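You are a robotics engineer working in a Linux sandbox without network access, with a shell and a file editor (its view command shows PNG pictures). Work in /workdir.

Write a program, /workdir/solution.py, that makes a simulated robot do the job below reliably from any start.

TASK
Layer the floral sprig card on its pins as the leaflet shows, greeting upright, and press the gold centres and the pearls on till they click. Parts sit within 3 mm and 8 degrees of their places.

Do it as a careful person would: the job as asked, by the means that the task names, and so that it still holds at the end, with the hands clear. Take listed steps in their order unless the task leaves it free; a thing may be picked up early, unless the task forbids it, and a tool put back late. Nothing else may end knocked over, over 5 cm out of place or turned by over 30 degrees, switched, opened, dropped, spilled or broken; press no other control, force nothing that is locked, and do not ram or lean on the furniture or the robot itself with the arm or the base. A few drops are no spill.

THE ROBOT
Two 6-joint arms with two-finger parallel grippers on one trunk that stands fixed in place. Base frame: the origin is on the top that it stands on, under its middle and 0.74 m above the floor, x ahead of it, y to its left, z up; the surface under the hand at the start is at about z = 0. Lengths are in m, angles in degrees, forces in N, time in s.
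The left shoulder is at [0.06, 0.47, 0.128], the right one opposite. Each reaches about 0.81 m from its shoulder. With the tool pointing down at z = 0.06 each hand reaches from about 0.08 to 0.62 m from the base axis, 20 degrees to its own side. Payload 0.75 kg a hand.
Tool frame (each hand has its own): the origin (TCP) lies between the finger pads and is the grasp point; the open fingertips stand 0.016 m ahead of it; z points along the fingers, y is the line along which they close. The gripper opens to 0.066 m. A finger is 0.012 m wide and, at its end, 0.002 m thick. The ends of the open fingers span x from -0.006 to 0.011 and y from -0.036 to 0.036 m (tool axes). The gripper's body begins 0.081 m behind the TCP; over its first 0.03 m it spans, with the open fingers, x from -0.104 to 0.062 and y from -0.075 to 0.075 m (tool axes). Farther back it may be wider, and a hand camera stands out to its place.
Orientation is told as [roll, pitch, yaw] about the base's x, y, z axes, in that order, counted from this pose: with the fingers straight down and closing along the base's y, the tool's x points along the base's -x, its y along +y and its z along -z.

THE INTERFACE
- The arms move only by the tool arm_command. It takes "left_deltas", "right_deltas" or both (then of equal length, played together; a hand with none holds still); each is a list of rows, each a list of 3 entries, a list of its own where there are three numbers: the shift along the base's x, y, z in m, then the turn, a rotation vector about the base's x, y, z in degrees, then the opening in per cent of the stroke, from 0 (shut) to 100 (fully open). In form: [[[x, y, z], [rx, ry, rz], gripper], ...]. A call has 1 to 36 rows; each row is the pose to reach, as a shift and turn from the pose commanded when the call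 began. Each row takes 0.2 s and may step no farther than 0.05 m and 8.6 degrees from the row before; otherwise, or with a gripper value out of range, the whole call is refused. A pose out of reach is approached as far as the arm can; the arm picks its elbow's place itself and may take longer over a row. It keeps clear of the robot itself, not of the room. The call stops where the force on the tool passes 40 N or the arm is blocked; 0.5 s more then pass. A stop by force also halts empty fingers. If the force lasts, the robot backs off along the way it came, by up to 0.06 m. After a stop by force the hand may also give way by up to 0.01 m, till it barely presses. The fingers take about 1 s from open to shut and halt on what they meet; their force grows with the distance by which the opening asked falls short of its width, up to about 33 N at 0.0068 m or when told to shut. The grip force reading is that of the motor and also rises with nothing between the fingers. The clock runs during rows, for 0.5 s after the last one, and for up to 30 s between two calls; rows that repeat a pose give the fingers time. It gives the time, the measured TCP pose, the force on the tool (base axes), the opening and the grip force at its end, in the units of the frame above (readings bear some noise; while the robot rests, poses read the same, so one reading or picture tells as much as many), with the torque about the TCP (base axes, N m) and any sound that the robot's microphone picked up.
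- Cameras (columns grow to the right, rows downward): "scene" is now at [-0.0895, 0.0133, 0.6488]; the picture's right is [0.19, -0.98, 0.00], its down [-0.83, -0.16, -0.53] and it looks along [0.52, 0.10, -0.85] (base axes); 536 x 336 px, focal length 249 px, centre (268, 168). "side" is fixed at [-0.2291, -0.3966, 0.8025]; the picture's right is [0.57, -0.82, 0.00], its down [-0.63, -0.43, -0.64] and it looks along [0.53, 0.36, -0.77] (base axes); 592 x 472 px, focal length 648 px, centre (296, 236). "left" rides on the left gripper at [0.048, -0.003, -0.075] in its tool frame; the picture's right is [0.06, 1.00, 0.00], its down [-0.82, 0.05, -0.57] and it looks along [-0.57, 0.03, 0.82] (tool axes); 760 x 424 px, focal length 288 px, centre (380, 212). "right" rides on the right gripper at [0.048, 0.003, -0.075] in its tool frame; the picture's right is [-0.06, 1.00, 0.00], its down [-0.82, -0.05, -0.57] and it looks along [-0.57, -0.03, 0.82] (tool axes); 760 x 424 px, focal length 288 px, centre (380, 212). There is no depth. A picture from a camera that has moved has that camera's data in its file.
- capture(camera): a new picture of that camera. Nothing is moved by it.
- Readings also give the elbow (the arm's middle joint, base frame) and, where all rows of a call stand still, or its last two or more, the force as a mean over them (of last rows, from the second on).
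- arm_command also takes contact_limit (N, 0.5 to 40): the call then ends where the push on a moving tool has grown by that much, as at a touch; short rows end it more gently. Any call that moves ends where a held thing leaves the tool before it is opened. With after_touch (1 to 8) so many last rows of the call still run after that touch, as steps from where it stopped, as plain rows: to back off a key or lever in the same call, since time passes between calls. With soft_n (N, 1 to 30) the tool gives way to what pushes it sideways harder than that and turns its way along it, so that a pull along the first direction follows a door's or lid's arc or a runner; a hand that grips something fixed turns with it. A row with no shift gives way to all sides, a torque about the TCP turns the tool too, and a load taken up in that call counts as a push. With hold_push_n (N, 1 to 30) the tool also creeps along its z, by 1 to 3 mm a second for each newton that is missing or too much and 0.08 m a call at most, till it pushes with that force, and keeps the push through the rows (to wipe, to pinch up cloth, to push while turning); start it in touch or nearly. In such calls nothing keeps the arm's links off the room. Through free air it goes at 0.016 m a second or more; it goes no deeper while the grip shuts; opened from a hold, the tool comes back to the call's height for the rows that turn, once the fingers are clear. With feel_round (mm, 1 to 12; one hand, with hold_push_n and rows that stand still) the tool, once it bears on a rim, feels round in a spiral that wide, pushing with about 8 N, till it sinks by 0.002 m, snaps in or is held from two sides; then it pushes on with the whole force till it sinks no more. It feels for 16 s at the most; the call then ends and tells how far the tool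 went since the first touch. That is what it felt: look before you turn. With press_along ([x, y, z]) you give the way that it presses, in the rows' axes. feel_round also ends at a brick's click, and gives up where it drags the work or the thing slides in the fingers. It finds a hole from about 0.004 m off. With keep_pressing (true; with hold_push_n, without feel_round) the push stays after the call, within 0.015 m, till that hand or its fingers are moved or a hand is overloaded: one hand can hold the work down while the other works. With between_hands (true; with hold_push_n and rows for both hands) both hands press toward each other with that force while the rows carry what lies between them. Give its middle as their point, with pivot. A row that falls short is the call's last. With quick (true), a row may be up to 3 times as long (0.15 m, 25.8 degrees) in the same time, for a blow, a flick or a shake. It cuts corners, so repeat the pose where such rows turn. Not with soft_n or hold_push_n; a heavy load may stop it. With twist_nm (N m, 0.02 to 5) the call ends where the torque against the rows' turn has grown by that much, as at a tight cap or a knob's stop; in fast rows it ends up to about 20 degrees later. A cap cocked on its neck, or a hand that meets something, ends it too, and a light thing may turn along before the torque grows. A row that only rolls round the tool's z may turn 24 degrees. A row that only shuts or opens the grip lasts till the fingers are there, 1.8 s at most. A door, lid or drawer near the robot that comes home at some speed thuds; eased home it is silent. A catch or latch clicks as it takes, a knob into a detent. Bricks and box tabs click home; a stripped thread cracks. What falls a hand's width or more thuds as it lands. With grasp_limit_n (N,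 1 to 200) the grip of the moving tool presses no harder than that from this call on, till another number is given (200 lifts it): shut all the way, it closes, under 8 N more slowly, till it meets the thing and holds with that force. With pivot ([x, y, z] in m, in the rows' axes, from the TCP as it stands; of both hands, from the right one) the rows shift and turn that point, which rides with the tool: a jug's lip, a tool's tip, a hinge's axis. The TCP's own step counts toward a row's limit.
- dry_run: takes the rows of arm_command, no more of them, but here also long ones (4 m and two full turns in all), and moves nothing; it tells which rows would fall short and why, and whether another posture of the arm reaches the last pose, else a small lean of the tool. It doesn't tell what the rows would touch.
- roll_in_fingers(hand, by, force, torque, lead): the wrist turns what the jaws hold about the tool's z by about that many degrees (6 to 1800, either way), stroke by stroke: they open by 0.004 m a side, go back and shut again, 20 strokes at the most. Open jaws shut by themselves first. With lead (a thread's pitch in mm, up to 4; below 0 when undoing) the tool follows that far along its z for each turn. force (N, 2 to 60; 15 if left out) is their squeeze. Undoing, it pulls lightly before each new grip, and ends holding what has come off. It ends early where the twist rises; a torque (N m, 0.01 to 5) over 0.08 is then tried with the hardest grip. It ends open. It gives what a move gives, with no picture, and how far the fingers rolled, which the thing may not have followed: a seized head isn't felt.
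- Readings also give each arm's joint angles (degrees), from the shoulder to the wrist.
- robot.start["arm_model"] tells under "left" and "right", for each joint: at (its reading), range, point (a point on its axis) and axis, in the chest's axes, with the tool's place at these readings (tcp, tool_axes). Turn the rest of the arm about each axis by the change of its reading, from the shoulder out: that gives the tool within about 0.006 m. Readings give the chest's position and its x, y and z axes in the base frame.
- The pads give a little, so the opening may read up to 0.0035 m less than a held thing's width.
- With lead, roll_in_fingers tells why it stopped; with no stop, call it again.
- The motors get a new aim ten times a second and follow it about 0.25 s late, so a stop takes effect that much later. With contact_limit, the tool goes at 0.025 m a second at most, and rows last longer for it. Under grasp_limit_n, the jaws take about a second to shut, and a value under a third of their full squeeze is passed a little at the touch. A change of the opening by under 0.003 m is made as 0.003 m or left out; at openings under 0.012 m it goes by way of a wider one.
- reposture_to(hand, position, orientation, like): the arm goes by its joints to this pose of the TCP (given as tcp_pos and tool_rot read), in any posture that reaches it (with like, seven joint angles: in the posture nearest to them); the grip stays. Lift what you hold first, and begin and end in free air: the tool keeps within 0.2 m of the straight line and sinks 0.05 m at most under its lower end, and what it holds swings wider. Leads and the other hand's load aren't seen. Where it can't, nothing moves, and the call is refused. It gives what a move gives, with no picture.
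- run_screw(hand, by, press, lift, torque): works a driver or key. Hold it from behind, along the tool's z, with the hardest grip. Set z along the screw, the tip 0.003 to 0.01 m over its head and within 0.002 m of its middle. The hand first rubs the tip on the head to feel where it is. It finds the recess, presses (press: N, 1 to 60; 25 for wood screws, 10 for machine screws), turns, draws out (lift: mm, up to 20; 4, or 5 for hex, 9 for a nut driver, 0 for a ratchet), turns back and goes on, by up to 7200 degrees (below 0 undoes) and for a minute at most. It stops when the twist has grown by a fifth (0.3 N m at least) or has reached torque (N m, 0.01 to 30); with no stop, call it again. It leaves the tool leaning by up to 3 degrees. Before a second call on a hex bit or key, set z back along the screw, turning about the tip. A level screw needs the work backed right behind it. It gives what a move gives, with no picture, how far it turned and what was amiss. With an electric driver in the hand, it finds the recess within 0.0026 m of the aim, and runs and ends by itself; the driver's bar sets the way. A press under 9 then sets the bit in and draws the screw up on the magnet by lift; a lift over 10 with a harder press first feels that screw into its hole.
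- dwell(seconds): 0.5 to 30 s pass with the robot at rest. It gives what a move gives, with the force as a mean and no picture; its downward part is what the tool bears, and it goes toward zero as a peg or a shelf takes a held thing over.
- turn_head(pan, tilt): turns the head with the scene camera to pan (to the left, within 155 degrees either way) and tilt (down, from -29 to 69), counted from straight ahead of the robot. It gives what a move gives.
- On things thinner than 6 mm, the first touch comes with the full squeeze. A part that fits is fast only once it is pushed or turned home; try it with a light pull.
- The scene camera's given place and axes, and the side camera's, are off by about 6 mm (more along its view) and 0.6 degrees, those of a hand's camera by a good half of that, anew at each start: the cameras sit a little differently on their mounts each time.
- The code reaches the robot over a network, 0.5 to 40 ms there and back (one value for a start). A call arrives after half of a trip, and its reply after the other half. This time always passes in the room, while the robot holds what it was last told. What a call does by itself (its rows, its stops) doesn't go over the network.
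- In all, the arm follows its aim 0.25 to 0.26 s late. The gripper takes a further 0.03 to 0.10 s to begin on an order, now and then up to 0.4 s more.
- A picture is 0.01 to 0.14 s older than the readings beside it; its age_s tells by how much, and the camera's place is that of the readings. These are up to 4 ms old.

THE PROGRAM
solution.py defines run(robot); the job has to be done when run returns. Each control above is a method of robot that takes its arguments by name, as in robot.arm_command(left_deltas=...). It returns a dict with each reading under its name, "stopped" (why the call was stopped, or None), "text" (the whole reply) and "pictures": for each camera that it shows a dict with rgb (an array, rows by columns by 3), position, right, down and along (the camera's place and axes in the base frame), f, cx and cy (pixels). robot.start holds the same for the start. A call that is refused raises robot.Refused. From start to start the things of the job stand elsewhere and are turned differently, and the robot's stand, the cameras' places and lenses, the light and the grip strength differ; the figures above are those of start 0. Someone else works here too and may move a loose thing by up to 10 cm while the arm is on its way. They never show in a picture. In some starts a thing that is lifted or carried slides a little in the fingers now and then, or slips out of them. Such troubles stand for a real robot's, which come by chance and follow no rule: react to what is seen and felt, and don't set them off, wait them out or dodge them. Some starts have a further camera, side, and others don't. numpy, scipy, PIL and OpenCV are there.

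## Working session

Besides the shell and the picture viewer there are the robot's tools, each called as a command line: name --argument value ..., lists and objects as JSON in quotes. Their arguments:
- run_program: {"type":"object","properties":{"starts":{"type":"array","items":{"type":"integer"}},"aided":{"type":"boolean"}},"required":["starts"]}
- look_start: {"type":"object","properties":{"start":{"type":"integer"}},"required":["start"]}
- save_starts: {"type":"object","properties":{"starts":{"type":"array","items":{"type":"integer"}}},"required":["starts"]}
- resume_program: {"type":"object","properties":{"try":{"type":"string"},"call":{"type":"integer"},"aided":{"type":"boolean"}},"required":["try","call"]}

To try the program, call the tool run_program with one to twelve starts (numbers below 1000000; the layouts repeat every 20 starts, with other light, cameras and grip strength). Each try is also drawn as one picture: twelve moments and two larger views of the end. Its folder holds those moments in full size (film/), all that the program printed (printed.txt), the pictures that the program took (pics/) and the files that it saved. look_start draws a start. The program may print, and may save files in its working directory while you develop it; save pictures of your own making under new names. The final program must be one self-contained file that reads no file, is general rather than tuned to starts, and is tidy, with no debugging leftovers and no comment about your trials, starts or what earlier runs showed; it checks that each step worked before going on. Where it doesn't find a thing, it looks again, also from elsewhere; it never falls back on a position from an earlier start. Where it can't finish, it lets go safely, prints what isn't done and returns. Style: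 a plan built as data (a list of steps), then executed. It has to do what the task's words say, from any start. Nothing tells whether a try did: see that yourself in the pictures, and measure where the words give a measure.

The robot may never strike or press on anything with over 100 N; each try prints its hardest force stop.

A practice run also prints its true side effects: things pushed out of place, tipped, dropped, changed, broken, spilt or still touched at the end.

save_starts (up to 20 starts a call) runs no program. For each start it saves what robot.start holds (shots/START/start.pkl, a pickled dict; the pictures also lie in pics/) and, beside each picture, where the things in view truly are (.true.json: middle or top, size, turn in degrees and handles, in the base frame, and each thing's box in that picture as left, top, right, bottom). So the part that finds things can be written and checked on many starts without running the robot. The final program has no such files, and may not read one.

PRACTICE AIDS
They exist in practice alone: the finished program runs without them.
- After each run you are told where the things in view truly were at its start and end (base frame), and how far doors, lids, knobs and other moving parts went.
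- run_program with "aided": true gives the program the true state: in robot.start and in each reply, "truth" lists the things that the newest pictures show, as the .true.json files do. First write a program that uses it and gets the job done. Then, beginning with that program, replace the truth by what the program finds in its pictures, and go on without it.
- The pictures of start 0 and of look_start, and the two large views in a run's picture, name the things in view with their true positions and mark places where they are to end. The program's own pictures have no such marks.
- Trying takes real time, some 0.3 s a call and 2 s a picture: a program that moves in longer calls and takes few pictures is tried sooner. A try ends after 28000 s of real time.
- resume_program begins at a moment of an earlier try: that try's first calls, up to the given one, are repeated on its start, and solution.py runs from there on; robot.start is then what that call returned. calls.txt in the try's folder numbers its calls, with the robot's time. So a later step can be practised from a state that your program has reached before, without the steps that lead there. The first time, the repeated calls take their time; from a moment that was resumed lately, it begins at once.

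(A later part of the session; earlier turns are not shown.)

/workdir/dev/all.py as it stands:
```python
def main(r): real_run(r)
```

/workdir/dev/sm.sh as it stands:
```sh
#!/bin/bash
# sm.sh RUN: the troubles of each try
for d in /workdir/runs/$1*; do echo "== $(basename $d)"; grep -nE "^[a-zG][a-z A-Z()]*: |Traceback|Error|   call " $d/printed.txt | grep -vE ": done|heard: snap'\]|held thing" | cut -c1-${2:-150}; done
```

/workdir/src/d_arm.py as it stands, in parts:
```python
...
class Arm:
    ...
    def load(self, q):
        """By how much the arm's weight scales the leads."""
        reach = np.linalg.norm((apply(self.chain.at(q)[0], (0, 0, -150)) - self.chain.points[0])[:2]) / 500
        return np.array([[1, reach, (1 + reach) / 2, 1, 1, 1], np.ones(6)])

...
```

run_program --starts '[22,31,33,27]' --aided true

```text
start 22: the program ran to its end; ended at 211 s after 153 calls; force stops 0; side effects: none; picture: runs/026_start22/film.png
truly, at the start (base frame, m): inked panel middle [0.248, 0.27, 0.024], turned -90.0 degrees; sprig stem middle [0.375, 0.273, 0.023], turned -90.0 degrees; leaf pair middle [0.393, -0.255, 0.022], turned -90.0 degrees; large pink blossom middle [0.305, -0.177, 0.026], turned -90.0 degrees; small pink blossom middle [0.217, -0.106, 0.025], turned -90.0 degrees; leaf pair middle [0.305, -0.255, 0.022], turned -90.0 degrees; large orange blossom middle [0.217, -0.177, 0.026], turned -90.0 degrees; small orange blossom middle [0.393, -0.106, 0.025], turned -90.0 degrees; leaf pair middle [0.217, -0.255, 0.022], turned -90.0 degrees; large yellow blossom middle [0.393, -0.177, 0.026], turned -90.0 degrees; small yellow blossom middle [0.305, -0.106, 0.025], turned -90.0 degrees; greeting banner middle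 [0.416, 0.04, 0.025], turned -90.0 degrees; gold flower centre middle [0.428, 0.217, 0.016], turned 35.0 degrees; gold flower centre middle [0.428, 0.182, 0.016], turned -104.0 degrees; gold flower centre middle [0.36, 0.04, 0.016], turned -90.0 degrees; white pearl middle [0.435, -0.185, 0.015], turned 33.0 degrees
truly, at the end (base frame, m): inked panel middle [0.257, 0.041, 0.015], turned -91.0 degrees; sprig stem middle [0.258, 0.041, 0.018], turned -90.0 degrees; leaf pair middle [0.262, 0.083, 0.02], turned 22.0 degrees; large pink blossom middle [0.305, -0.177, 0.026], turned -90.0 degrees; small pink blossom middle [0.217, -0.106, 0.025], turned -90.0 degrees; leaf pair middle [0.305, -0.255, 0.022], turned -90.0 degrees; large orange blossom middle [0.217, -0.177, 0.026], turned -90.0 degrees; small orange blossom middle [0.393, -0.106, 0.025], turned -90.0 degrees; leaf pair middle [0.217, -0.255, 0.022], turned -90.0 degrees; large yellow blossom middle [0.393, -0.177, 0.026], turned -90.0 degrees; small yellow blossom middle [0.305, -0.106, 0.025], turned -90.0 degrees; greeting banner middle [0.416, 0.04, 0.025], turned -90.0 degrees; gold flower centre middle [0.428, 0.217, 0.016], turned 35.0 degrees; gold flower centre middle [0.428, 0.182, 0.016], turned -104.0 degrees; gold flower centre middle [0.36, 0.04, 0.016], turned -90.0 degrees; white pearl middle [0.435, -0.185, 0.015], turned 33.0 degrees
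 0 width 13.8
leaves (pink pin): the right arm cannot reach [76. 27. 87.]
  TROUBLE truth [([-43.0, 4.0, 23.0], 108.0, 2, [0.021, 0.025]), ([295.0, 47.0, 22.0], 0.0, 0, [0.021, 0.024]), ([295.0, -41.0, 22.0], 0.0, 0, [0.021, 0.024])]
CHECKPOINT 153 step 2 clock 210.7
CHECKPOINT 153 step 2 clock 210.7
 grasp leaves 3 left at [-43.    5.   19.4] yaw -72 lean 0 width 13.8
leaves (pink pin): the right arm cannot reach [76. 27. 87.]
  TROUBLE truth [([-43.0, 4.0, 23.0], 108.0, 2, [0.021, 0.025]), ([295.0, 47.0, 22.0], 0.0, 0, [0.021, 0.024]), ([295.0, -41.0, 22.0], 0.0, 0, [0.021, 0.024])]
CHECKPOINT 153 step 2 clock 210.7
CHECKPOINT 153 step 2 clock 210.7
 grasp leaves 3 left at [-43.    5.   19.4] yaw -72 lean 0 width 13.8
leaves (pink pin): the right arm cannot reach [76. 27. 87.]
  TROUBLE truth [([-43.0, 4.0, 23.0], 108.0, 2, [0.021, 0.025]), ([295.0, 47.0, 22.0], 0.0, 0, [0.021, 0.024]), ([295.0, -41.0, 22.0], 0.0, 0, [0.021, 0.024])]
CHECKPOINT 153 step 2 clock 210.7
CHECKPOINT 153 step 2 clock 210.7
 grasp leaves 3 left at [-43.    5.   19.4] yaw -72 lean 0 width 13.8
leaves (pink pin): the right arm cannot reach [76. 27. 87.]
  TROUBLE truth [([-43.0, 4.0, 23.0], 108.0, 2, [0.021, 0.025]), ([295.0, 47.0, 22.0], 0.0, 0, [0.021, 0.024]), ([295.0, -41.0, 22.0], 0.0, 0, [0.021, 0.024])]
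CHECKPOINT 153 step 2 clock 210.7
CHECKPOINT 153 step 2 clock 210.7
 grasp leaves 3 left at [-43.    5.   19.4] yaw -72 lean 0 width 13.8
leaves (pink pin): the right arm cannot reach [76. 27. 87.]
  TROUBLE truth [([-43.0, 4.0, 23.0], 108.0, 2, [0.021, 0.025]), ([295.0, 47.0, 22.0], 0.0, 0, [0.021, 0.024]), ([295.0, -41.0, 22.0], 0.0, 0, [0.021, 0.024])]
CHECKPOINT 153 step 2 clock 210.7
CHECKPOINT 153 step 2 clock 210.7
 grasp leaves 3 left at [-43.    5.   19.4] yaw -72 lean 0 width 13.8
leaves (pink pin): the right arm cannot reach [76. 27. 87.]
  TROUBLE truth [([-43.0, 4.0, 23.0], 108.0, 2, [0.021, 0.025]), ([295.0, 47.0, 22.0], 0.0, 0, [0.021, 0.024]), ([295.0, -41.0, 22.0], 0.0, 0, [0.021, 0.024])]
CHECKPOINT 153 step 2 clock 210.7
CHECKPOINT 153 step 2 clock 210.7
Gave up: leaves (pink pin) failed 8 times. Not done: leaves (pink pin), leaves (orange pin), leaves (yellow pin), large pink (pink pin), large orange (orange pin), large yellow (yellow pin), small pink (pink pin), small orange (orange pin), small yellow (yellow pin), centre (pink pin), centre (orange pin), centre (yellow pin), banner, pearl (left pin), pearl (right pin).
calls 153 pics 42 real 261 cpu 10

start 31: the program ran to its end; ended at 760 s after 598 calls; force stops 0; side effects: none; picture: runs/026_start31/film.png
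truly, at the start (base frame, m): inked panel middle [0.198, 0.22, 0.024], turned -90.0 degrees; sprig stem middle [0.325, 0.223, 0.023], turned -90.0 degrees; leaf pair middle [0.343, -0.305, 0.022], turned -90.0 degrees; large pink blossom middle [0.255, -0.227, 0.026], turned -90.0 degrees; small pink blossom middle [0.167, -0.156, 0.025], turned -90.0 degrees; leaf pair middle [0.255, -0.305, 0.022], turned -90.0 degrees; large orange blossom middle [0.167, -0.227, 0.026], turned -90.0 degrees; small orange blossom middle [0.343, -0.156, 0.025], turned -90.0 degrees; leaf pair middle [0.167, -0.305, 0.022], turned -90.0 degrees; large yellow blossom middle [0.343, -0.227, 0.026], turned -90.0 degrees; small yellow blossom middle [0.255, -0.156, 0.025], turned -90.0 degrees; greeting banner middle [0.366, -0.01, 0.025], turned -90.0 degrees; gold flower centre middle [0.375, -0.115, 0.016], turned -25.0 degrees; gold flower centre middle [0.382, 0.123, 0.016], turned 42.0 degrees; gold flower centre middle [0.31, -0.01, 0.016], turned -90.0 degrees; white pearl middle [0.371, 0.055, 0.015], turned 69.0 degrees
truly, at the end (base frame, m): inked panel middle [0.207, -0.009, 0.015], turned -90.0 degrees; sprig stem middle [0.208, -0.009, 0.018], turned -90.0 degrees; leaf pair middle [0.213, 0.034, 0.02], turned 18.0 degrees; large pink blossom middle [0.211, 0.033, 0.026], turned -160.0 degrees; small pink blossom middle [0.213, 0.033, 0.029], turned -54.0 degrees; leaf pair middle [0.229, -0.011, 0.02], turned 173.0 degrees; large orange blossom middle [0.228, -0.013, 0.026], turned -72.0 degrees; small orange blossom middle [0.228, -0.012, 0.029], turned -108.0 degrees; leaf pair middle [0.215, -0.055, 0.02], turned 154.0 degrees; large yellow blossom middle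 [0.216, -0.056, 0.026], turned -54.0 degrees; small yellow blossom middle [0.215, -0.056, 0.029], turned -89.0 degrees; greeting banner middle [0.366, -0.01, 0.025], turned -90.0 degrees; gold flower centre middle [0.375, -0.115, 0.016], turned -25.0 degrees; gold flower centre middle [0.319, 0.033, 0.016], turned 54.0 degrees; gold flower centre middle [0.31, -0.01, 0.016], turned -90.0 degrees; white pearl middle [0.356, -0.081, 0.015], turned 167.0 degrees
centre 2 left at [-40. 110.   9.] yaw -140 lean 0 width 12.5
   examine centre 2 True 74 74 moved [-3.2  1.7 -0. ] to [-43.2 111.7   9. ] [ 0. -0. -0.]
  look 144 call 560 l at [-41. 110.  48.] innov [0.52 0.15 0.05] hits 603 / 783
   examine centre 2 True 74 74 moved [-0.  0. -0.] to [-43.2 111.7   9. ] [ 0. -0. -0.]
  look 145 call 562 l at [-43. 111.  16.] innov [0.23 0.06 0.59] hits 241 / 327
  settle True xy [0.5 0.9 0.5 0.2] z [-1.3  2.6 -3.1 -0.5] rot [-0.1  0.2  0.1] F [-4. -3.  2.]
  squeezed (20, 6.0) opening 12.1 pinch 16.7
  settle True xy [0.  0.4 0.5 0.8] z [8.  6.7 3.8 0.9] rot [-0.3  0.4 -0. ] F [ 7.  4. -6.]
  look 146 call 572 l at [-46. 111.  39.] innov [ 0.03 -0.1  -0.36] hits 369 / 548 grip [-1.15  0.04  4.71] is [-44.9  111.66  34.72] [-1.   1.1 -0. ] 38 39
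  look 147 call 574 l at [-43.   5.  49.] innov [-0.01  0.24 -0.05] hits 523 / 612 grip [-1.06  0.04  4.64] is [-42.29   5.43  44.24] [-0.2  0.6 -0.1] 36 39
  settle False xy [1.3 0.9 0.2 0.8 1.1 0.8 0.6] z [-6.2  1.3 -1.1 -0.1 -0.1 -0.2 -0.2] rot [ 0.1 -1.6 -0.1] F [6. 3. 1.]
  look 148 call 581 l at [-44.   6.  43.] innov [-0.01 -0.   -0.1 ] hits 508 / 596 grip [-0.99  0.03  4.58] is [-43.21   6.66  38.12] [-0.3  1.7  0.1] 34 39
  settle True xy [0.7 0.4 0.8 0.8 0.1] z [-0.1 -1.9  0.1  0.2 -0.1] rot [-0.1 -0.2  0. ] F [-0.  0.  1.]
  look 149 call 586 l at [-43.   6.  43.] innov [-0.13 -0.01 -0.09] hits 529 / 600 grip [-0.94  0.03  4.54] is [-42.55   6.75  38.08] [0.1 0.1 0. ] 34 39
  settle True xy [0.1] z [-0.1] rot [ 0.1 -0.4 -0. ] F [-0.  0.  1.]
  look 150 call 588 l at [-44.   5.  36.] innov [0.01 0.15 0.04] hits 505 / 588 grip [-5.35  0.05  4.68] is [-39.7    8.28  31.47] [ 19.3 -17.8  -7.2] 43 46
centre (pink pin): it missed its pins
  TROUBLE truth [([105.0, 167.0, 16.0], 65.0, 0, [0.009, 0.023]), ([-44.0, 4.0, 39.0], 144.0, 3, [0.032, 0.046]), ([0.0, 102.0, 16.0], 0.0, 0, [0.009, 0.023])]
CHECKPOINT 588 step 11 clock 745.2
  look 151 call 589 l at [-44.   5.  36.] innov [-0.01 -0.02 -0.06] hits 516 / 588 grip [-6.12  0.08  5.68] is [-39.11   8.8   30.44] [ 19.1 -19.4  -5.5] 43 47
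  settle True xy [0.  0.7 0.8] z [8.1 4.7 0.8] rot [-0.3  0.8 -0. ] F [10.  3. -5.]
CHECKPOINT 591 step 11 clock 747.4
Gave up: centre (pink pin) failed 8 times. Not done: centre (pink pin), centre (orange pin), centre (yellow pin), banner, pearl (left pin), pearl (right pin).
  settle True xy [0.  0.3 0.3] z [6.  3.5 2.1] rot [-0.1  0.3  0.1] F [ 6.  4. -6.]
calls 598 pics 155 real 985 cpu 43

start 33: the program ran to its end; ended at 712 s after 560 calls; force stops 0; side effects: none; picture: runs/026_start33/film.png
truly, at the start (base frame, m): inked panel middle [0.198, 0.22, 0.024], turned -90.0 degrees; sprig stem middle [0.325, 0.223, 0.023], turned -90.0 degrees; leaf pair middle [0.343, -0.305, 0.022], turned -90.0 degrees; large pink blossom middle [0.255, -0.227, 0.026], turned -90.0 degrees; small pink blossom middle [0.167, -0.156, 0.025], turned -90.0 degrees; leaf pair middle [0.255, -0.305, 0.022], turned -90.0 degrees; large orange blossom middle [0.167, -0.227, 0.026], turned -90.0 degrees; small orange blossom middle [0.343, -0.156, 0.025], turned -90.0 degrees; leaf pair middle [0.167, -0.305, 0.022], turned -90.0 degrees; large yellow blossom middle [0.343, -0.227, 0.026], turned -90.0 degrees; small yellow blossom middle [0.255, -0.156, 0.025], turned -90.0 degrees; greeting banner middle [0.366, -0.01, 0.025], turned -90.0 degrees; gold flower centre middle [0.31, 0.09, 0.016], turned -90.0 degrees; gold flower centre middle [0.367, -0.088, 0.016], turned 81.0 degrees; gold flower centre middle [0.31, -0.01, 0.016], turned -90.0 degrees; white pearl middle [0.386, -0.18, 0.015], turned 102.0 degrees
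truly, at the end (base frame, m): inked panel middle [0.207, -0.009, 0.015], turned -90.0 degrees; sprig stem middle [0.208, -0.009, 0.018], turned -90.0 degrees; leaf pair middle [0.212, 0.033, 0.02], turned -162.0 degrees; large pink blossom middle [0.212, 0.032, 0.026], turned -90.0 degrees; small pink blossom middle [0.213, 0.033, 0.029], turned -53.0 degrees; leaf pair middle [0.229, -0.011, 0.02], turned 171.0 degrees; large orange blossom middle [0.229, -0.012, 0.026], turned 0.0 degrees; small orange blossom middle [0.228, -0.013, 0.029], turned -108.0 degrees; leaf pair middle [0.215, -0.055, 0.02], turned -26.0 degrees; large yellow blossom middle [0.216, -0.056, 0.026], turned -56.0 degrees; small yellow blossom middle [0.215, -0.057, 0.029], turned -89.0 degrees; greeting banner middle [0.366, -0.01, 0.025], turned -90.0 degrees; gold flower centre middle [0.31, 0.09, 0.016], turned -90.0 degrees; gold flower centre middle [0.322, 0.033, 0.016], turned -20.0 degrees; gold flower centre middle [0.31, -0.01, 0.016], turned -90.0 degrees; white pearl middle [0.386, -0.18, 0.015], turned 102.0 degrees
13
  settle True xy [1.2 0.4] z [-0.4  0.6] rot [-0.2 -0.3  0.2] F [-4. -3.  0.]
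  squeezed (20, 6.0) opening 12.2 pinch 18.7
  settle True xy [0.  1.2 0.4] z [8.  5.  0.2] rot [-0.2  0.3  0. ] F [ 9.  6. -5.]
  look 137 call 533 l at [-38. 109.  41.] innov [ 0.07 -0.11 -0.01] hits 411 / 508 grip [-0.53 -0.06  4.79] is [-37.39 109.19  36.34] [-0.6  0.9 -0. ] 38 39
  look 138 call 535 l at [-43.   5.  48.] innov [ 0.   -0.16  0.09] hits 538 / 614 grip [-0.53 -0.06  4.76] is [-41.98   5.68  43.01] [ 0.4  0.1 19.8] 36 38
  settle True xy [2.1 0.8 1.2 1.1 0.7 0.5] z [-5.   0.5  1.1 -1.   1.  -0.9] rot [ 0.  -1.2  0.3] F [ 8.  2. -4.]
  look 139 call 541 l at [-44.   4.  44.] innov [ 0.07  0.01 -0.11] hits 506 / 590 grip [-0.56 -0.08  4.76] is [-43.61   4.75  38.84] [ 0.2  0.5 19.8] 34 38
  settle True xy [0.6] z [-0.8] rot [ 0.1 -0.9  0.2] F [ 8.  2. -4.]
  look 140 call 543 l at [-45.   4.  39.] innov [-0.15  0.19 -0.05] hits 476 / 569 grip [-1.02 -0.07  4.83] is [-43.78   4.93  34.42] [ 1.1 -1.5 19.7] 27 40
  look 141 call 545 l at [-44.   4.  35.] innov [ 0.65 -0.09  0.08] hits 460 / 566 grip [-5.76  0.01  6.91] is [-39.68   8.04  28.4 ] [  6.  -22.6  23.3] 41 47
centre (pink pin): it missed its pins
  TROUBLE truth [([-100.0, 102.0, 16.0], 0.0, 0, [0.009, 0.023]), ([-44.0, 4.0, 38.0], 174.0, 3, [0.03, 0.045]), ([0.0, 102.0, 16.0], 0.0, 0, [0.009, 0.023])]
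CHECKPOINT 545 step 11 clock 682.6
  look 142 call 546 l at [-44.   4.  35.] innov [ 0.02  0.01 -0.03] hits 480 / 565 grip [-6.96  0.07  8.74] is [-38.78   8.89  26.53] [  9.7 -22.3  15.4] 42 47
  settle True xy [0.  0.3 0.3 0.5] z [8.7 7.6 4.2 0.6] rot [-0.1  0.7 -0.1] F [ 9.  3. -4.]
CHECKPOINT 549 step 11 clock 685.8
  look 143 call 551 l at [-40. 114.  28.] innov [ 0.14  0.49 -0.12] hits 397 / 478 grip [-7.33  0.12  9.21] is [-39.05 111.02  16.78] [ -0.3   0.4 -94.3] 38 47
  settle True xy [1.6 1.2 0.4] z [-6.3 -1.2 -0.9] rot [-0.5  0.5  1.1] F [-1.  0. -1.]
  settle True xy [0.  0.5 0.2] z [ 6.   3.9 -0.2] rot [-0.1  0.4 -0.2] F [11.  4. -6.]
centre (pink pin): it slid in the fingers
  TROUBLE truth [([-100.0, 102.0, 16.0], 0.0, 0, [0.009, 0.023]), ([-40.0, 112.0, 30.0], 65.0, 22, [0.02, 0.04]), ([0.0, 102.0, 16.0], 0.0, 0, [0.009, 0.023])]
CHECKPOINT 558 step 11 clock 702.8
CHECKPOINT 558 step 11 clock 702.8
Gave up: centre (pink pin) failed 8 times. Not done: centre (pink pin), centre (orange pin), centre (yellow pin), banner, pearl (left pin), pearl (right pin).
calls 560 pics 147 real 915 cpu 42

start 27: the program ran to its end; ended at 634 s after 451 calls; force stops 0; side effects: none; picture: runs/026_start27/film.png
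truly, at the start (base frame, m): inked panel middle [0.248, 0.27, 0.024], turned -90.0 degrees; sprig stem middle [0.375, 0.273, 0.023], turned -90.0 degrees; leaf pair middle [0.393, -0.255, 0.022], turned -90.0 degrees; large pink blossom middle [0.305, -0.177, 0.026], turned -90.0 degrees; small pink blossom middle [0.217, -0.106, 0.025], turned -90.0 degrees; leaf pair middle [0.305, -0.255, 0.022], turned -90.0 degrees; large orange blossom middle [0.217, -0.177, 0.026], turned -90.0 degrees; small orange blossom middle [0.393, -0.106, 0.025], turned -90.0 degrees; leaf pair middle [0.217, -0.255, 0.022], turned -90.0 degrees; large yellow blossom middle [0.393, -0.177, 0.026], turned -90.0 degrees; small yellow blossom middle [0.305, -0.106, 0.025], turned -90.0 degrees; greeting banner middle [0.416, 0.04, 0.025], turned -90.0 degrees; gold flower centre middle [0.426, 0.154, 0.016], turned -171.0 degrees; gold flower centre middle [0.376, 0.005, 0.016], turned 119.0 degrees; gold flower centre middle [0.398, -0.04, 0.016], turned -2.0 degrees; white pearl middle [0.428, -0.089, 0.015], turned 160.0 degrees
truly, at the end (base frame, m): inked panel middle [0.258, 0.04, 0.015], turned -90.0 degrees; sprig stem middle [0.259, 0.04, 0.018], turned -90.0 degrees; leaf pair middle [0.263, 0.083, 0.02], turned 18.0 degrees; large pink blossom middle [0.171, -0.171, 0.016], turned 125.0 degrees; small pink blossom middle [0.217, -0.106, 0.025], turned -90.0 degrees; leaf pair middle [0.278, 0.037, 0.02], turned 173.0 degrees; large orange blossom middle [0.195, -0.177, 0.015], turned -98.0 degrees; small orange blossom middle [0.393, -0.106, 0.025], turned -90.0 degrees; leaf pair middle [0.266, -0.007, 0.02], turned 155.0 degrees; large yellow blossom middle [0.393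, -0.177, 0.026], turned -90.0 degrees; small yellow blossom middle [0.305, -0.106, 0.025], turned -90.0 degrees; greeting banner middle [0.416, 0.04, 0.025], turned -90.0 degrees; gold flower centre middle [0.426, 0.154, 0.016], turned -171.0 degrees; gold flower centre middle [0.376, 0.005, 0.016], turned 119.0 degrees; gold flower centre middle [0.398, -0.04, 0.016], turned -2.0 degrees; white pearl middle [0.428, -0.089, 0.015], turned 160.0 degrees
 412 step 5 clock 544.8
CHECKPOINT 412 step 5 clock 544.8
  look 104 call 414 r at [211. -45. 129.] innov [-0.14 -0.37 -0.03] hits 375 / 418
   examine large pink False 0 0 moved [0. 0. 0.] to [209.2 -86.   21. ] [ 0.   0.  -1.6]
   examine large pink False 0 0 moved [0. 0. 0.] to [210.2 -92.    9. ] [ 0.   0.  -1.6]
  look 105 call 416 r at [170. -44. 130.] innov [0.2  0.34 0.09] hits 517 / 582
   examine large pink False 0 0 moved [0. 0. 0.] to [209. -85.  21.] [ 0.   0.  -1.6]
   examine large pink False 0 0 moved [0. 0. 0.] to [211. -92.   9.] [ 0.   0.  -1.6]
  look 106 call 418 r at [172.  47. 129.] innov [-0.07 -0.24 -0.11] hits 701 / 835
  look 107 call 421 r at [172. 137. 130.] innov [ 0.08  0.29 -0.24] hits 286 / 295
  look 108 call 425 l at [-169.  -46.  131.] innov [-0.02  0.22  0.44] hits 390 / 529
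  look 109 call 427 l at [-172.   44.  129.] innov [-0.31 -0.13 -0.54] hits 475 / 696
  look 110 call 430 l at [-171.  136.  130.] innov [-0.61 -0.    0.5 ] hits 232 / 236
large pink (pink pin): it was not found
  TROUBLE truth [([211.0, -87.0, 16.0], 215.0, 45, [-0.007, 0.04])]
CHECKPOINT 430 step 5 clock 585.7
CHECKPOINT 430 step 5 clock 585.7
  look 111 call 434 r at [211. -45. 130.] innov [0.02 0.04 0.01] hits 398 / 445
   examine large pink False 0 0 moved [0. 0. 0.] to [209.2 -86.   21. ] [ 0.   0.  -1.6]
   examine large pink False 0 0 moved [0. 0. 0.] to [209.2 -92.    9. ] [ 0.   0.  -1.6]
  look 112 call 436 r at [170. -45. 130.] innov [-0.13 -0.06 -0.07] hits 521 / 594
   examine large pink False 0 0 moved [0. 0. 0.] to [209. -85.  21.] [ 0.   0.  -1.6]
   examine large pink False 0 0 moved [0. 0. 0.] to [211. -92.   9.] [ 0.   0.  -1.6]
  look 113 call 438 r at [170.  46. 130.] innov [-0.24  0.09  0.15] hits 705 / 847
  look 114 call 441 r at [168. 135. 130.] innov [-0.03 -0.09 -0.2 ] hits 283 / 293
  look 115 call 445 l at [-169.  -46.  130.] innov [ 0.15 -0.08  0.11] hits 392 / 523
  look 116 call 447 l at [-171.   44.  130.] innov [-0.04  0.04 -0.03] hits 485 / 699
  look 117 call 450 l at [-170.  135.  130.] innov [-0.18  0.16 -0.05] hits 228 / 235
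large pink (pink pin): it was not found
Gave up: large pink (pink pin) failed 7 times. Not done: large pink (pink pin), large orange (orange pin), large yellow (yellow pin), small pink (pink pin), small orange (orange pin), small yellow (yellow pin), centre (pink pin), centre (orange pin), centre (yellow pin), banner, pearl (left pin), pearl (right pin).
calls 451 pics 121 real 831 cpu 33
```

```bash
cd /workdir; dev/sm.sh 026
```

```text
== 026_start22
92:leaves (pink pin): the right arm cannot reach [-44.   7.  50.]
98:leaves (pink pin): the right arm cannot reach [77. 27. 75.]
104:leaves (pink pin): the right arm cannot reach [76. 27. 87.]
109:leaves (pink pin): the right arm cannot reach [76. 27. 87.]
114:leaves (pink pin): the right arm cannot reach [76. 27. 87.]
119:leaves (pink pin): the right arm cannot reach [76. 27. 87.]
124:leaves (pink pin): the right arm cannot reach [76. 27. 87.]
129:leaves (pink pin): the right arm cannot reach [76. 27. 87.]
133:Gave up: leaves (pink pin) failed 8 times. Not done: leaves (pink pin), leaves (orange pin), leaves (yellow pin), large pink (pink pin), large ora
== 026_start27
67:stem: it missed its pins
80:stem: it missed its pins
90:stem: it slid in the fingers
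108:stem: it missed its pins
120:stem: it missed its pins
129:stem: it slid in the fingers
248:large pink (pink pin): it missed its pins
257:large pink (pink pin): it slid in the fingers
266:large pink (pink pin): it is not where it was
279:large pink (pink pin): it is not where it was
288:large pink (pink pin): it is not where it was
303:large pink (pink pin): it was not found
318:large pink (pink pin): it was not found
319:Gave up: large pink (pink pin) failed 7 times. Not done: large pink (pink pin), large orange (orange pin), large yellow (yellow pin), small pink (
== 026_start31
300:centre (pink pin): it missed its pins
317:centre (pink pin): it missed its pins
326:centre (pink pin): it slid in the fingers
345:centre (pink pin): it missed its pins
354:centre (pink pin): it slid in the fingers
374:centre (pink pin): it missed its pins
383:centre (pink pin): it slid in the fingers
404:centre (pink pin): it missed its pins
410:Gave up: centre (pink pin) failed 8 times. Not done: centre (pink pin), centre (orange pin), centre (yellow pin), banner, pearl (left pin), pearl 
== 026_start33
298:centre (pink pin): it missed its pins
307:centre (pink pin): it slid in the fingers
327:centre (pink pin): it missed its pins
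336:centre (pink pin): it slid in the fingers
356:centre (pink pin): it missed its pins
365:centre (pink pin): it slid in the fingers
385:centre (pink pin): it missed its pins
394:centre (pink pin): it slid in the fingers
398:Gave up: centre (pink pin) failed 8 times. Not done: centre (pink pin), centre (orange pin), centre (yellow pin), banner, pearl (left pin), pearl 
```

```bash
cd /workdir; sed -n '/PLACED stem/,/TROUBLE/p' runs/026_start22/printed.txt | cut -c1-220; sed -n '/TROUBLE/,$p' runs/026_start22/printed.txt | head -30 | cut -c1-220
```

```text
PLACED stem [-0.6 -0.2 -0.7] -0.0 truth [([-2.0, 0.0, 18.0], 0.0, 0, [0.016, 0.019])]
stem: done
CHECKPOINT 100 step 2 clock 144.2
 grasp leaves 3 right at [294.8 133.1  21. ] yaw 0 lean 6 width 13.8
   examine leaves 3 True 94 96 moved [-0.1  1.8  0. ] to [294.7 134.9  21. ] [ 0.   0.  -0.1]
   examine pearl 2 True 72 72 moved [-1.4  1.2  0. ] to [223.6 177.6   9. ] [ 0.   0.  -2.9]
  look 29 call 103 r at [291. 135.  56.] innov [-0.94  0.57  0.4 ] hits 427 / 453
   examine leaves 3 True 94 96 moved [0. 0. 0.] to [294.7 134.9  21. ] [ 0.   0.  -0.1]
  look 30 call 105 r at [294. 133.  23.] innov [ 0.38  0.45 -0.56] hits 222 / 240
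  settle True xy [1.7 1.3 0.9] z [-3.4  0.6  0.7] rot [ 0.4  0.1 -0.2] F [-0.  2.  1.]
  squeezed (6, 9.35) opening 14.1 pinch 5.4
  settle True xy [0.  1.5 2.1 1.1] z [ 8.   7.   2.6 -0.3] rot [-0.1 -0.7  0.5] F [-5.  7. -4.]
  look 31 call 114 r at [295. 133.  48.] innov [-0.11  0.34  0.08] hits 253 / 273 grip [-1.25 -0.07 -2.39] is [293.29 132.77  50.63] [ 0.9  0.2 -3.1] 100 104
  look 32 call 116 r at [-43.   4.  41.] innov [ 1.41 -0.05 -0.98] hits 373 / 417 grip [-1.31 -0.08 -2.37] is [-42.89   2.81  42.77] [  0.3   0.5 108.1] 97 105
  settle False xy [2.4 1.5 0.8 0.7 0.7 0.2 1.5] z [-4.8  4.7 -2.4  1.8 -2.8 -1.1  0.1] rot [0.1 0.5 0.1] F [24. -9. -2.]
  look 33 call 123 r at [-43.   6.  36.] innov [-0.31  0.24  0.12] hits 326 / 398 grip [-1.22 -0.09 -2.34] is [-42.44   4.76  38.01] [  0.1  -2.1 108. ] 83 104
  settle True xy [1.1 0.2 0.6 0.3] z [-0.  -1.6  0.2  0.3] rot [-1.5  0.3  0.2] F [-8.  4.  3.]
  look 34 call 127 r at [-44.   6.  36.] innov [ 0.09 -0.04  0.26] hits 322 / 400 grip [-1.2  -0.13 -2.37] is [-43.35   4.85  37.97] [ -0.2  -3.  107.7] 96 106
  settle True xy [0.3 3.3 0.9 0.9 0. ] z [ 0.  -3.3  0.6 -0.6  0.1] rot [-1.  -0.3  0.3] F [-15.   6.   2.]
  look 35 call 132 r at [-44.   7.  35.] innov [-0.32  0.23 -0.08] hits 315 / 397 grip [-1.17 -0.11 -2.37] is [-43.75   5.46  37.78] [  0.3  -2.  107.7] 88 104
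  settle True xy [0.4] z [0.2] rot [-1.7 -0.6  0.3] F [-15.   6.   2.]
  look 36 call 134 r at [-43.   6.  33.] innov [-0.25 -0.11  0.91] hits 323 / 397 grip [-1.14 -0.17 -2.58] is [-43.27   5.12  35.66] [  0.7  -1.7 107.6] 92 105
  look 37 call 136 r at [-43.   6.  27.] innov [-0.12 -0.07 -1.28] hits 308 / 371 grip [-0.98 -0.12 -2.67] is [-42.49   4.77  29.99] [ -0.   -1.8 108.3] 90 104
  settle False xy [0.6 0.8 0.9 1.4 0.3] z [-6.2 -2.4 -2.3 -2.   2.1] rot [-1.5 -0.  -0.2] F [-21.   8.   6.]
  look 38 call 141 r at [-43.   6.  19.] innov [ 0.2  -0.18  0.  ] hits 270 / 345 grip [-0.92 -0.1  -2.72] is [-42.52   4.82  21.66] [ -0.8  -1.8 108.5] 85 103
  settle True xy [0.  0.9] z [6.  0.5] rot [-0.1 -0.2  0. ] F [ 6. -2. -4.]
leaves (pink pin): the right arm cannot reach [-44.   7.  50.]
  TROUBLE truth [([-43.0, 4.0, 23.0], 108.0, 2, [0.021, 0.025]), ([295.0, 47.0, 22.0], 0.0, 0, [0.021, 0.024]), ([295.0, -41.0, 22.0], 0.0, 0, [0.021, 0.024])]
  TROUBLE truth [([-43.0, 4.0, 23.0], 108.0, 2, [0.021, 0.025]), ([295.0, 47.0, 22.0], 0.0, 0, [0.021, 0.024]), ([295.0, -41.0, 22.0], 0.0, 0, [0.021, 0.024])]
CHECKPOINT 143 step 2 clock 200.6
  settle True xy [0.  2.7 0.4 0.6] z [18.6  3.3 -4.5  1.2] rot [ 0.  -0.2  0.3] F [ 8. -2.  1.]
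CHECKPOINT 147 step 2 clock 204.6
 grasp leaves 3 left at [-43.    5.   19.4] yaw -72 lean 0 width 13.8
leaves (pink pin): the right arm cannot reach [77. 27. 75.]
  TROUBLE truth [([-43.0, 4.0, 23.0], 108.0, 2, [0.021, 0.025]), ([295.0, 47.0, 22.0], 0.0, 0, [0.021, 0.024]), ([295.0, -41.0, 22.0], 0.0, 0, [0.021, 0.024])]
CHECKPOINT 147 step 2 clock 204.6
  settle True xy [0.  0.6 1.6 2.8 1.9 0.7] z [ 6.  -3.8 13.7 -3.8  7.2  0.3] rot [-0.1 -0.7 -0. ] F [ 0. -0. -3.]
CHECKPOINT 153 step 2 clock 210.7
 grasp leaves 3 left at [-43.    5.   19.4] yaw -72 lean 0 width 13.8
leaves (pink pin): the right arm cannot reach [76. 27. 87.]
  TROUBLE truth [([-43.0, 4.0, 23.0], 108.0, 2, [0.021, 0.025]), ([295.0, 47.0, 22.0], 0.0, 0, [0.021, 0.024]), ([295.0, -41.0, 22.0], 0.0, 0, [0.021, 0.024])]
CHECKPOINT 153 step 2 clock 210.7
CHECKPOINT 153 step 2 clock 210.7
 grasp leaves 3 left at [-43.    5.   19.4] yaw -72 lean 0 width 13.8
leaves (pink pin): the right arm cannot reach [76. 27. 87.]
  TROUBLE truth [([-43.0, 4.0, 23.0], 108.0, 2, [0.021, 0.025]), ([295.0, 47.0, 22.0], 0.0, 0, [0.021, 0.024]), ([295.0, -41.0, 22.0], 0.0, 0, [0.021, 0.024])]
CHECKPOINT 153 step 2 clock 210.7
CHECKPOINT 153 step 2 clock 210.7
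 grasp leaves 3 left at [-43.    5.   19.4] yaw -72 lean 0 width 13.8
leaves (pink pin): the right arm cannot reach [76. 27. 87.]
  TROUBLE truth [([-43.0, 4.0, 23.0], 108.0, 2, [0.021, 0.025]), ([295.0, 47.0, 22.0], 0.0, 0, [0.021, 0.024]), ([295.0, -41.0, 22.0], 0.0, 0, [0.021, 0.024])]
CHECKPOINT 153 step 2 clock 210.7
CHECKPOINT 153 step 2 clock 210.7
 grasp leaves 3 left at [-43.    5.   19.4] yaw -72 lean 0 width 13.8
leaves (pink pin): the right arm cannot reach [76. 27. 87.]
  TROUBLE truth [([-43.0, 4.0, 23.0], 108.0, 2, [0.021, 0.025]), ([295.0, 47.0, 22.0], 0.0, 0, [0.021, 0.024]), ([295.0, -41.0, 22.0], 0.0, 0, [0.021, 0.024])]
CHECKPOINT 153 step 2 clock 210.7
CHECKPOINT 153 step 2 clock 210.7
```

```bash
cd /workdir; cat dev/mv.py; cat dev/lib.py | head -50; python3 dev/mv.py 026_start22 114 153
```

```text
exec(open('/workdir/dev/lib.py').read())
looks,moves=load(sys.argv[1]); a,b=int(sys.argv[2]),int(sys.argv[3])
np.set_printoptions(formatter={'float':lambda x:f'{x:5.2f}'})
for n,side,rows,q0,o0,q,o,bias,hand,F,op in moves:
    if a<=n<=b: print(n,side[0],rows,'dord',(o-o0)/DEG,'dq',(q-q0)/DEG,'lead',(o-q)/DEG,'bias',bias/DEG,'at',*hand[:3,3].round(1),'F',*F.round().astype(int))
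import sys,pickle,json,time,glob,os; sys.path.insert(0,'/workdir/dev')
exec(compile(''.join(open(f).read() for f in sorted(glob.glob('/workdir/src/[a-y]_*.py'))),'/tmp/all.py','exec')); open('/tmp/all.py','w').write(''.join(open(f).read() for f in sorted(glob.glob('/workdir/src/[a-y]_*.py'))))
from ld import sheet,load,plot
np.set_printoptions(precision=2,suppress=True,linewidth=220,legacy='1.25')
def draw(view,things,zoom=1):
    im=view.rgb.copy(); im[view.free<.5]*=np.array([1,1,1.6]); im=cv2.resize(np.clip(im,0,255).astype(np.uint8),None,fx=zoom,fy=zoom,interpolation=cv2.INTER_CUBIC)
    for t in things:
        if t.pose is None: continue
        for p in view.project(apply(t.pose,t.shape.outline(view.eye(t.pose))[0])):
            if abs(p).max()<2000: cv2.circle(im,tuple(np.round(((p+.5)*zoom-.5)*16).astype(int)),10,(0,255,255),-1,cv2.LINE_AA,4)
    return im
115 r 28 dord [36.76 36.35 -63.17 -0.71 20.46 -75.99] dq [36.46 37.35 -64.51 -0.59 20.87 -76.35] lead [ 0.08 -2.68  0.54 -0.09 -0.38  0.25] bias [-0.02 -1.21 -0.49  0.06  0.22  0.14] at -44.7 4.3 41.5 F -30 12 1
117 r 5 dord [-0.05  2.85 -0.72 -0.39  0.05 -0.04] dq [ 0.06  1.10 -0.31 -0.71 -0.08  0.01] lead [-0.03 -0.93  0.13  0.23 -0.25  0.19] bias [-0.04 -1.25 -0.39  0.06  0.22  0.11] at -42.4 6.1 31.1 F 19 -7 -1
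118 r 5 dord [ 0.00 -2.07 -0.31  0.00  0.07  0.00] dq [ 0.01 -0.58 -0.23  0.14  0.17  0.27] lead [-0.04 -2.43  0.05  0.08 -0.34 -0.07] bias [-0.04 -1.35 -0.39  0.13  0.03  0.11] at -43.6 5.9 38.2 F 5 -1 -6
119 r 5 dord [ 0.00  2.15 -0.23 -0.13  0.02  0.09] dq [ 0.03  0.45 -0.07 -0.14 -0.37  0.06] lead [-0.06 -0.72 -0.11  0.10  0.04 -0.04] bias [-0.04 -1.33 -0.39  0.13 -0.12  0.11] at -44.4 6.4 34.0 F -9 4 3
120 r 5 dord [ 0.00 -1.95 -0.07 -0.10  0.12  0.06] dq [-0.06 -1.04  1.16 -0.11 -0.47 -0.04] lead [-0.00 -1.63 -1.34  0.11  0.62  0.06] bias [-0.04 -1.37 -0.39  0.12 -0.05  0.11] at -43.2 7.1 38.6 F -12 4 -3
121 r 5 dord [ 0.00  1.30  0.66  0.17 -0.63  0.00] dq [ 0.02  0.03  0.25  0.12 -0.44  0.04] lead [-0.02 -0.36 -0.94  0.16  0.44  0.02] bias [-0.04 -1.27 -0.39  0.11  0.22  0.11] at -44.1 6.7 36.9 F -8 4 3
122 r 2 dord [ 0.00 -0.03  0.25  0.00 -0.01  0.00] dq [ 0.02  0.31 -0.40  0.00  0.73 -0.00] lead [-0.04 -0.71 -0.29  0.16 -0.30  0.02] bias [-0.04 -1.22 -0.39  0.13  0.31  0.11] at -42.5 5.9 35.7 F 24 -9 -2
124 r 5 dord [ 0.00  1.67 -3.78  0.00  2.77  0.00] dq [-0.01  1.77 -3.78 -0.00  2.65  0.03] lead [-0.03 -0.81 -0.29  0.16 -0.19 -0.01] bias [-0.04 -1.26 -0.39  0.13  0.31  0.11] at -43.6 6.5 37.4 F 23 -9 -2
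125 r 5 dord [ 0.00  0.29  0.00  0.00  0.18  0.03] dq [ 0.02  0.46 -0.56 -0.03  0.45 -0.00] lead [-0.05 -0.98  0.27  0.19 -0.46  0.02] bias [-0.04 -1.31 -0.29  0.13  0.11  0.11] at -43.2 6.3 35.5 F 24 -9 -2
126 r 5 dord [ 0.00 -0.26 -0.38  0.00  0.17  0.00] dq [-0.03 -0.04  0.10  0.12 -0.21 -0.02] lead [-0.02 -1.19 -0.21  0.06 -0.08  0.03] bias [-0.04 -1.37 -0.29  0.13 -0.12  0.11] at -43.7 6.3 35.5 F -8 4 3
128 r 5 dord [-0.63  1.91 -3.64  1.26  2.13 -0.85] dq [-0.64  1.67 -3.95  1.05  2.21 -0.64] lead [-0.01 -0.96  0.10  0.28 -0.15 -0.18] bias [-0.04 -1.37 -0.29  0.13 -0.10  0.11] at -45.1 9.5 39.1 F -9 3 3
129 r 5 dord [ 0.00  0.41 -0.15  0.54  0.55  0.18] dq [-0.00  0.32  0.08  0.68  0.67 -0.07] lead [-0.01 -0.86 -0.13  0.14 -0.27  0.08] bias [ 0.00 -1.40 -0.19  0.19 -0.12  0.10] at -42.8 6.1 35.1 F 23 -9 -1
130 r 5 dord [ 0.00 -0.42  0.00  0.00 -0.16  0.00] dq [ 0.02 -0.04 -0.15  0.02 -0.31  0.03] lead [-0.03 -1.25  0.02  0.12 -0.12  0.05] bias [ 0.00 -1.40 -0.19  0.17 -0.18  0.10] at -44.6 6.4 36.3 F -13 5 2
131 r 5 dord [ 0.00 -0.04 -0.07 -0.05  0.17  0.00] dq [-0.02 -0.01  0.15 -0.05  0.07 -0.02] lead [-0.01 -1.28 -0.20  0.12 -0.02  0.07] bias [ 0.00 -1.40 -0.19  0.17 -0.16  0.10] at -43.7 6.5 35.6 F -15 6 2
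133 r 2 dord [ 0.00  1.09  0.00  0.00  0.00  0.00] dq [ 0.01  0.21  0.20 -0.03 -0.06  0.01] lead [-0.02 -0.41 -0.41  0.15  0.04  0.06] bias [ 0.00 -1.40 -0.19  0.15 -0.10  0.10] at -43.2 6.5 32.2 F 10 -4 0
135 r 2 dord [ 0.00  0.33  0.02  0.00 -0.02  0.00] dq [-0.01  0.55 -0.23  0.06  0.24 -0.01] lead [-0.01 -0.63 -0.15  0.09 -0.22  0.07] bias [ 0.00 -1.31 -0.19  0.15 -0.10  0.10] at -42.5 5.9 28.7 F 12 -4 1
137 r 2 dord [ 0.00  0.31  0.00  0.00 -0.48  0.00] dq [-0.01  1.22 -1.67  0.02  0.59  0.07] lead [ 0.00 -1.54  1.52  0.08 -1.30  0.00] bias [ 0.00 -1.30 -0.19  0.15 -0.10  0.10] at -43.9 6.4 23.5 F 22 -9 -1
138 r 2 dord [ 0.00  0.92 -1.57  0.00  1.08  0.00] dq [ 0.00  0.07 -0.12 -0.00  0.05  0.00] lead [-0.00 -0.69  0.07  0.08 -0.27  0.00] bias [ 0.00 -1.40 -0.19  0.15 -0.10  0.10] at -44.0 6.4 23.5 F 2 0 3
139 r 2 dord [ 0.00  0.13 -0.12  0.00  0.05  0.00] dq [-0.00 -0.05  0.15 -0.01 -0.24  0.01] lead [-0.00 -0.51 -0.20  0.09  0.02 -0.00] bias [ 0.00 -1.36 -0.19  0.15 -0.10  0.10] at -44.5 6.6 23.2 F -2 2 5
140 r 2 dord [ 0.00  0.04  0.00  0.00  0.46  0.01] dq [-0.02  0.10  0.60  0.06 -0.14 -0.02] lead [ 0.02 -0.57 -0.81  0.03  0.62  0.02] bias [ 0.00 -1.31 -0.19  0.15 -0.10  0.10] at -42.8 6.0 19.0 F -21 8 6
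142 r 3 dord [ 0.00 -0.56  0.42  0.01 -0.60  0.00] dq [-0.00  0.37 -0.81 -0.07  0.51 -0.03] lead [ 0.02 -1.50  0.42  0.10 -0.49  0.04] bias [ 0.00 -1.29 -0.19  0.15 -0.10  0.10] at -42.7 6.2 19.4 F -16 6 3
143 r 2 dord [ 0.00 -1.13 -0.47  0.00  0.27  0.00] dq [-0.00  0.17 -1.37 -0.03  0.92 -0.04] lead [ 0.03 -2.80  1.32  0.14 -1.14  0.08] bias [ 0.00 -1.29 -0.19  0.15 -0.10  0.10] at -43.5 6.6 24.8 F 6 -2 -4
144 r 3 dord [ 0.00  0.86 -1.37  0.00  0.92  0.00] dq [-0.00  0.09 -0.30  0.02  0.35  0.09] lead [ 0.03 -2.03  0.24  0.12 -0.57 -0.00] bias [ 0.00 -1.37 -0.19  0.15 -0.10  0.10] at -43.1 6.4 25.4 F 8 -3 -4
145 r 2 dord [ 0.00 -0.80 -0.30  0.00  0.35  0.00] dq [ 0.01  0.14 -3.22  0.01  1.93 -0.07] lead [ 0.02 -2.98  3.17  0.11 -2.15  0.07] bias [ 0.00 -1.37 -0.19  0.15 -0.10  0.10] at -45.7 7.1 40.7 F 12 -4 -2
146 r 2 dord [ 0.00 -0.02 -3.22  0.00  3.20  0.00] dq [-0.04  0.08 -1.66  0.10  1.93  0.01] lead [ 0.06 -3.08  1.61  0.01 -0.88  0.06] bias [ 0.00 -1.46 -0.19  0.15 -0.10  0.10] at -43.5 6.3 48.5 F -17 7 -2
147 r 2 dord [-0.01  2.79 -1.66  0.03  0.66  0.00] dq [ 0.03  2.15 -3.18 -0.01  1.68  0.07] lead [ 0.03 -2.43  3.13  0.05 -1.90 -0.00] bias [ 0.00 -1.52 -0.19  0.15 -0.10  0.10] at -43.4 5.9 42.8 F 8 -2 1
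148 r 3 dord [ 0.00  0.19 -3.18  0.00  1.68  0.01] dq [-0.02  0.41 -2.92  0.03  1.65 -0.07] lead [ 0.04 -2.66  2.87  0.01 -1.87  0.07] bias [ 0.00 -1.62 -0.19  0.15 -0.10  0.10] at -44.5 6.2 53.5 F 0 0 0
149 r 2 dord [ 0.00 -0.53 -2.92  0.02  1.65  0.00] dq [-0.00 -1.77  1.64  0.06 -0.73  0.13] lead [ 0.05 -1.41 -1.69 -0.02  0.51 -0.06] bias [ 0.00 -1.62 -0.19  0.15 -0.10  0.10] at -45.0 6.3 63.4 F -1 1 -4
150 r 2 dord [ 0.00  0.92  1.31  0.06 -0.49  0.06] dq [ 0.01  1.58  0.24 -0.10 -0.11 -0.10] lead [ 0.03 -2.07 -0.63  0.14  0.13  0.10] bias [ 0.00 -1.52 -0.19  0.15 -0.10  0.10] at -42.9 5.7 45.8 F -7 2 -5
151 r 2 dord [ 0.00 -0.88  0.24  0.00 -0.83  0.00] dq [-0.04 -1.24 -0.91  0.18 -0.14 -0.01] lead [ 0.07 -1.71  0.53 -0.04 -0.56  0.11] bias [ 0.00 -1.62 -0.19  0.15 -0.10  0.10] at -47.2 7.0 63.3 F 2 0 0
152 r 2 dord [-0.02  1.02 -0.58  0.08  1.41  0.00] dq [ 0.04  1.26 -0.40 -0.08  1.14 -0.00] lead [ 0.01 -1.95  0.35  0.12 -0.29  0.11] bias [ 0.00 -1.52 -0.19  0.15 -0.10  0.10] at -42.8 5.2 52.3 F -3 2 -2
153 r 2 dord [ 0.00 -0.76 -0.40  0.00 -0.49  0.00] dq [-0.02 -1.92  2.51  0.10 -1.81  0.05] lead [ 0.04 -0.79 -2.57  0.02  1.03  0.05] bias [ 0.00 -1.53 -0.19  0.15 -0.10  0.10] at -45.2 6.0 59.2 F 0 0 -3
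```

```bash
cd /workdir; cat dev/t_gr.py; python3 - <<'E'
import pickle
s=pickle.load(open('shots/0/start.pkl','rb'))
for side in ('left','right'):
    m=s['arm_model'][side]
    for k in m: print(side,k,m[k])
E
```

```text
exec(open('/workdir/solution.py').read())
class R: start={}
for run,call in (('025_start22',None),('025_start25',None),('025_start31',None)):
    import glob
    cks=sorted(glob.glob(f'/workdir/runs/{run}/ck_*.pkl'),key=lambda f:int(f.split('_')[-1][:-4]))
    b,d=restore(R,cks[1]); print(run,b.arms['right'].chain.points[0])
    for s in PLAN[1:]:
        t=part_for(b,s); t0=time.time()
        arm,g,w=choose_grasp(b,t,s.target(t),s.hold)
        qs=[arm.posture(raised(s.target(t),30)@x@g) for x in symmetries(t)]
        print('     ',s,'elbow',round(max(q[2] for q in qs if q is not None)/DEG),round(time.time()-t0,1)); t.placed=True; t.pose=s.target(t)
left at [53.86, 26.34, 0.0, 55.0, 0.05, 99.52, 53.49]
left range [[-175.0, 175.0], [-104.0, 70.0], [0.0, 0.0], [2.0, 178.0], [-175.0, 175.0], [-105.0, 126.0], [-175.0, 175.0]]
left point [[0.06, 0.47, -0.048], [0.06, 0.47, 0.0], [0.06, 0.47, 0.0], [0.17, 0.3194, 0.2425], [0.2866, 0.1597, 0.2726], [0.3449, 0.0799, 0.2876], [0.3439, 0.0811, 0.1829]]
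left axis [[0.0, 0.0, -1.0], [0.8075, 0.5898, 0.0], [0.0, 0.0, 0.0], [0.8075, 0.5898, 0.0], [-0.5831, 0.7983, -0.1506], [0.8076, 0.5897, -0.0009], [0.0096, -0.0116, 0.9999]]
left slides [False, False, False, False, False, False, False]
left tcp [0.3431, 0.0822, 0.0879]
left tool_axes [[-0.9999, 0.0057, 0.0089], [0.0058, 0.9999, 0.0115], [-0.0088, 0.0116, -0.9999]]
right at [26.47, -2.6, 0.0, 85.64, 0.03, 97.83, 26.3]
right range [[-175.0, 175.0], [-104.0, 70.0], [0.0, 0.0], [2.0, 178.0], [-175.0, 175.0], [-105.0, 126.0], [-175.0, 175.0]]
right point [[0.06, -0.47, -0.048], [0.06, -0.47, 0.0], [0.06, -0.47, 0.0], [0.1011, -0.4496, 0.3024], [0.2788, -0.3611, 0.3267], [0.3676, -0.3168, 0.3388], [0.3662, -0.3175, 0.2341]]
right axis [[0.0, 0.0, 1.0], [-0.4458, 0.8951, 0.0], [0.0, 0.0, 0.0], [-0.4458, 0.8951, 0.0], [0.8885, 0.4425, 0.1213], [-0.4458, 0.8951, 0.0005], [-0.0136, -0.0062, -0.9999]]
right slides [False, False, False, False, False, False, False]
right tcp [0.365, -0.3181, 0.1391]
right tool_axes [[-0.9999, -0.0022, 0.0128], [-0.0023, 1.0, -0.0062], [-0.0128, -0.0062, -0.9999]]
```

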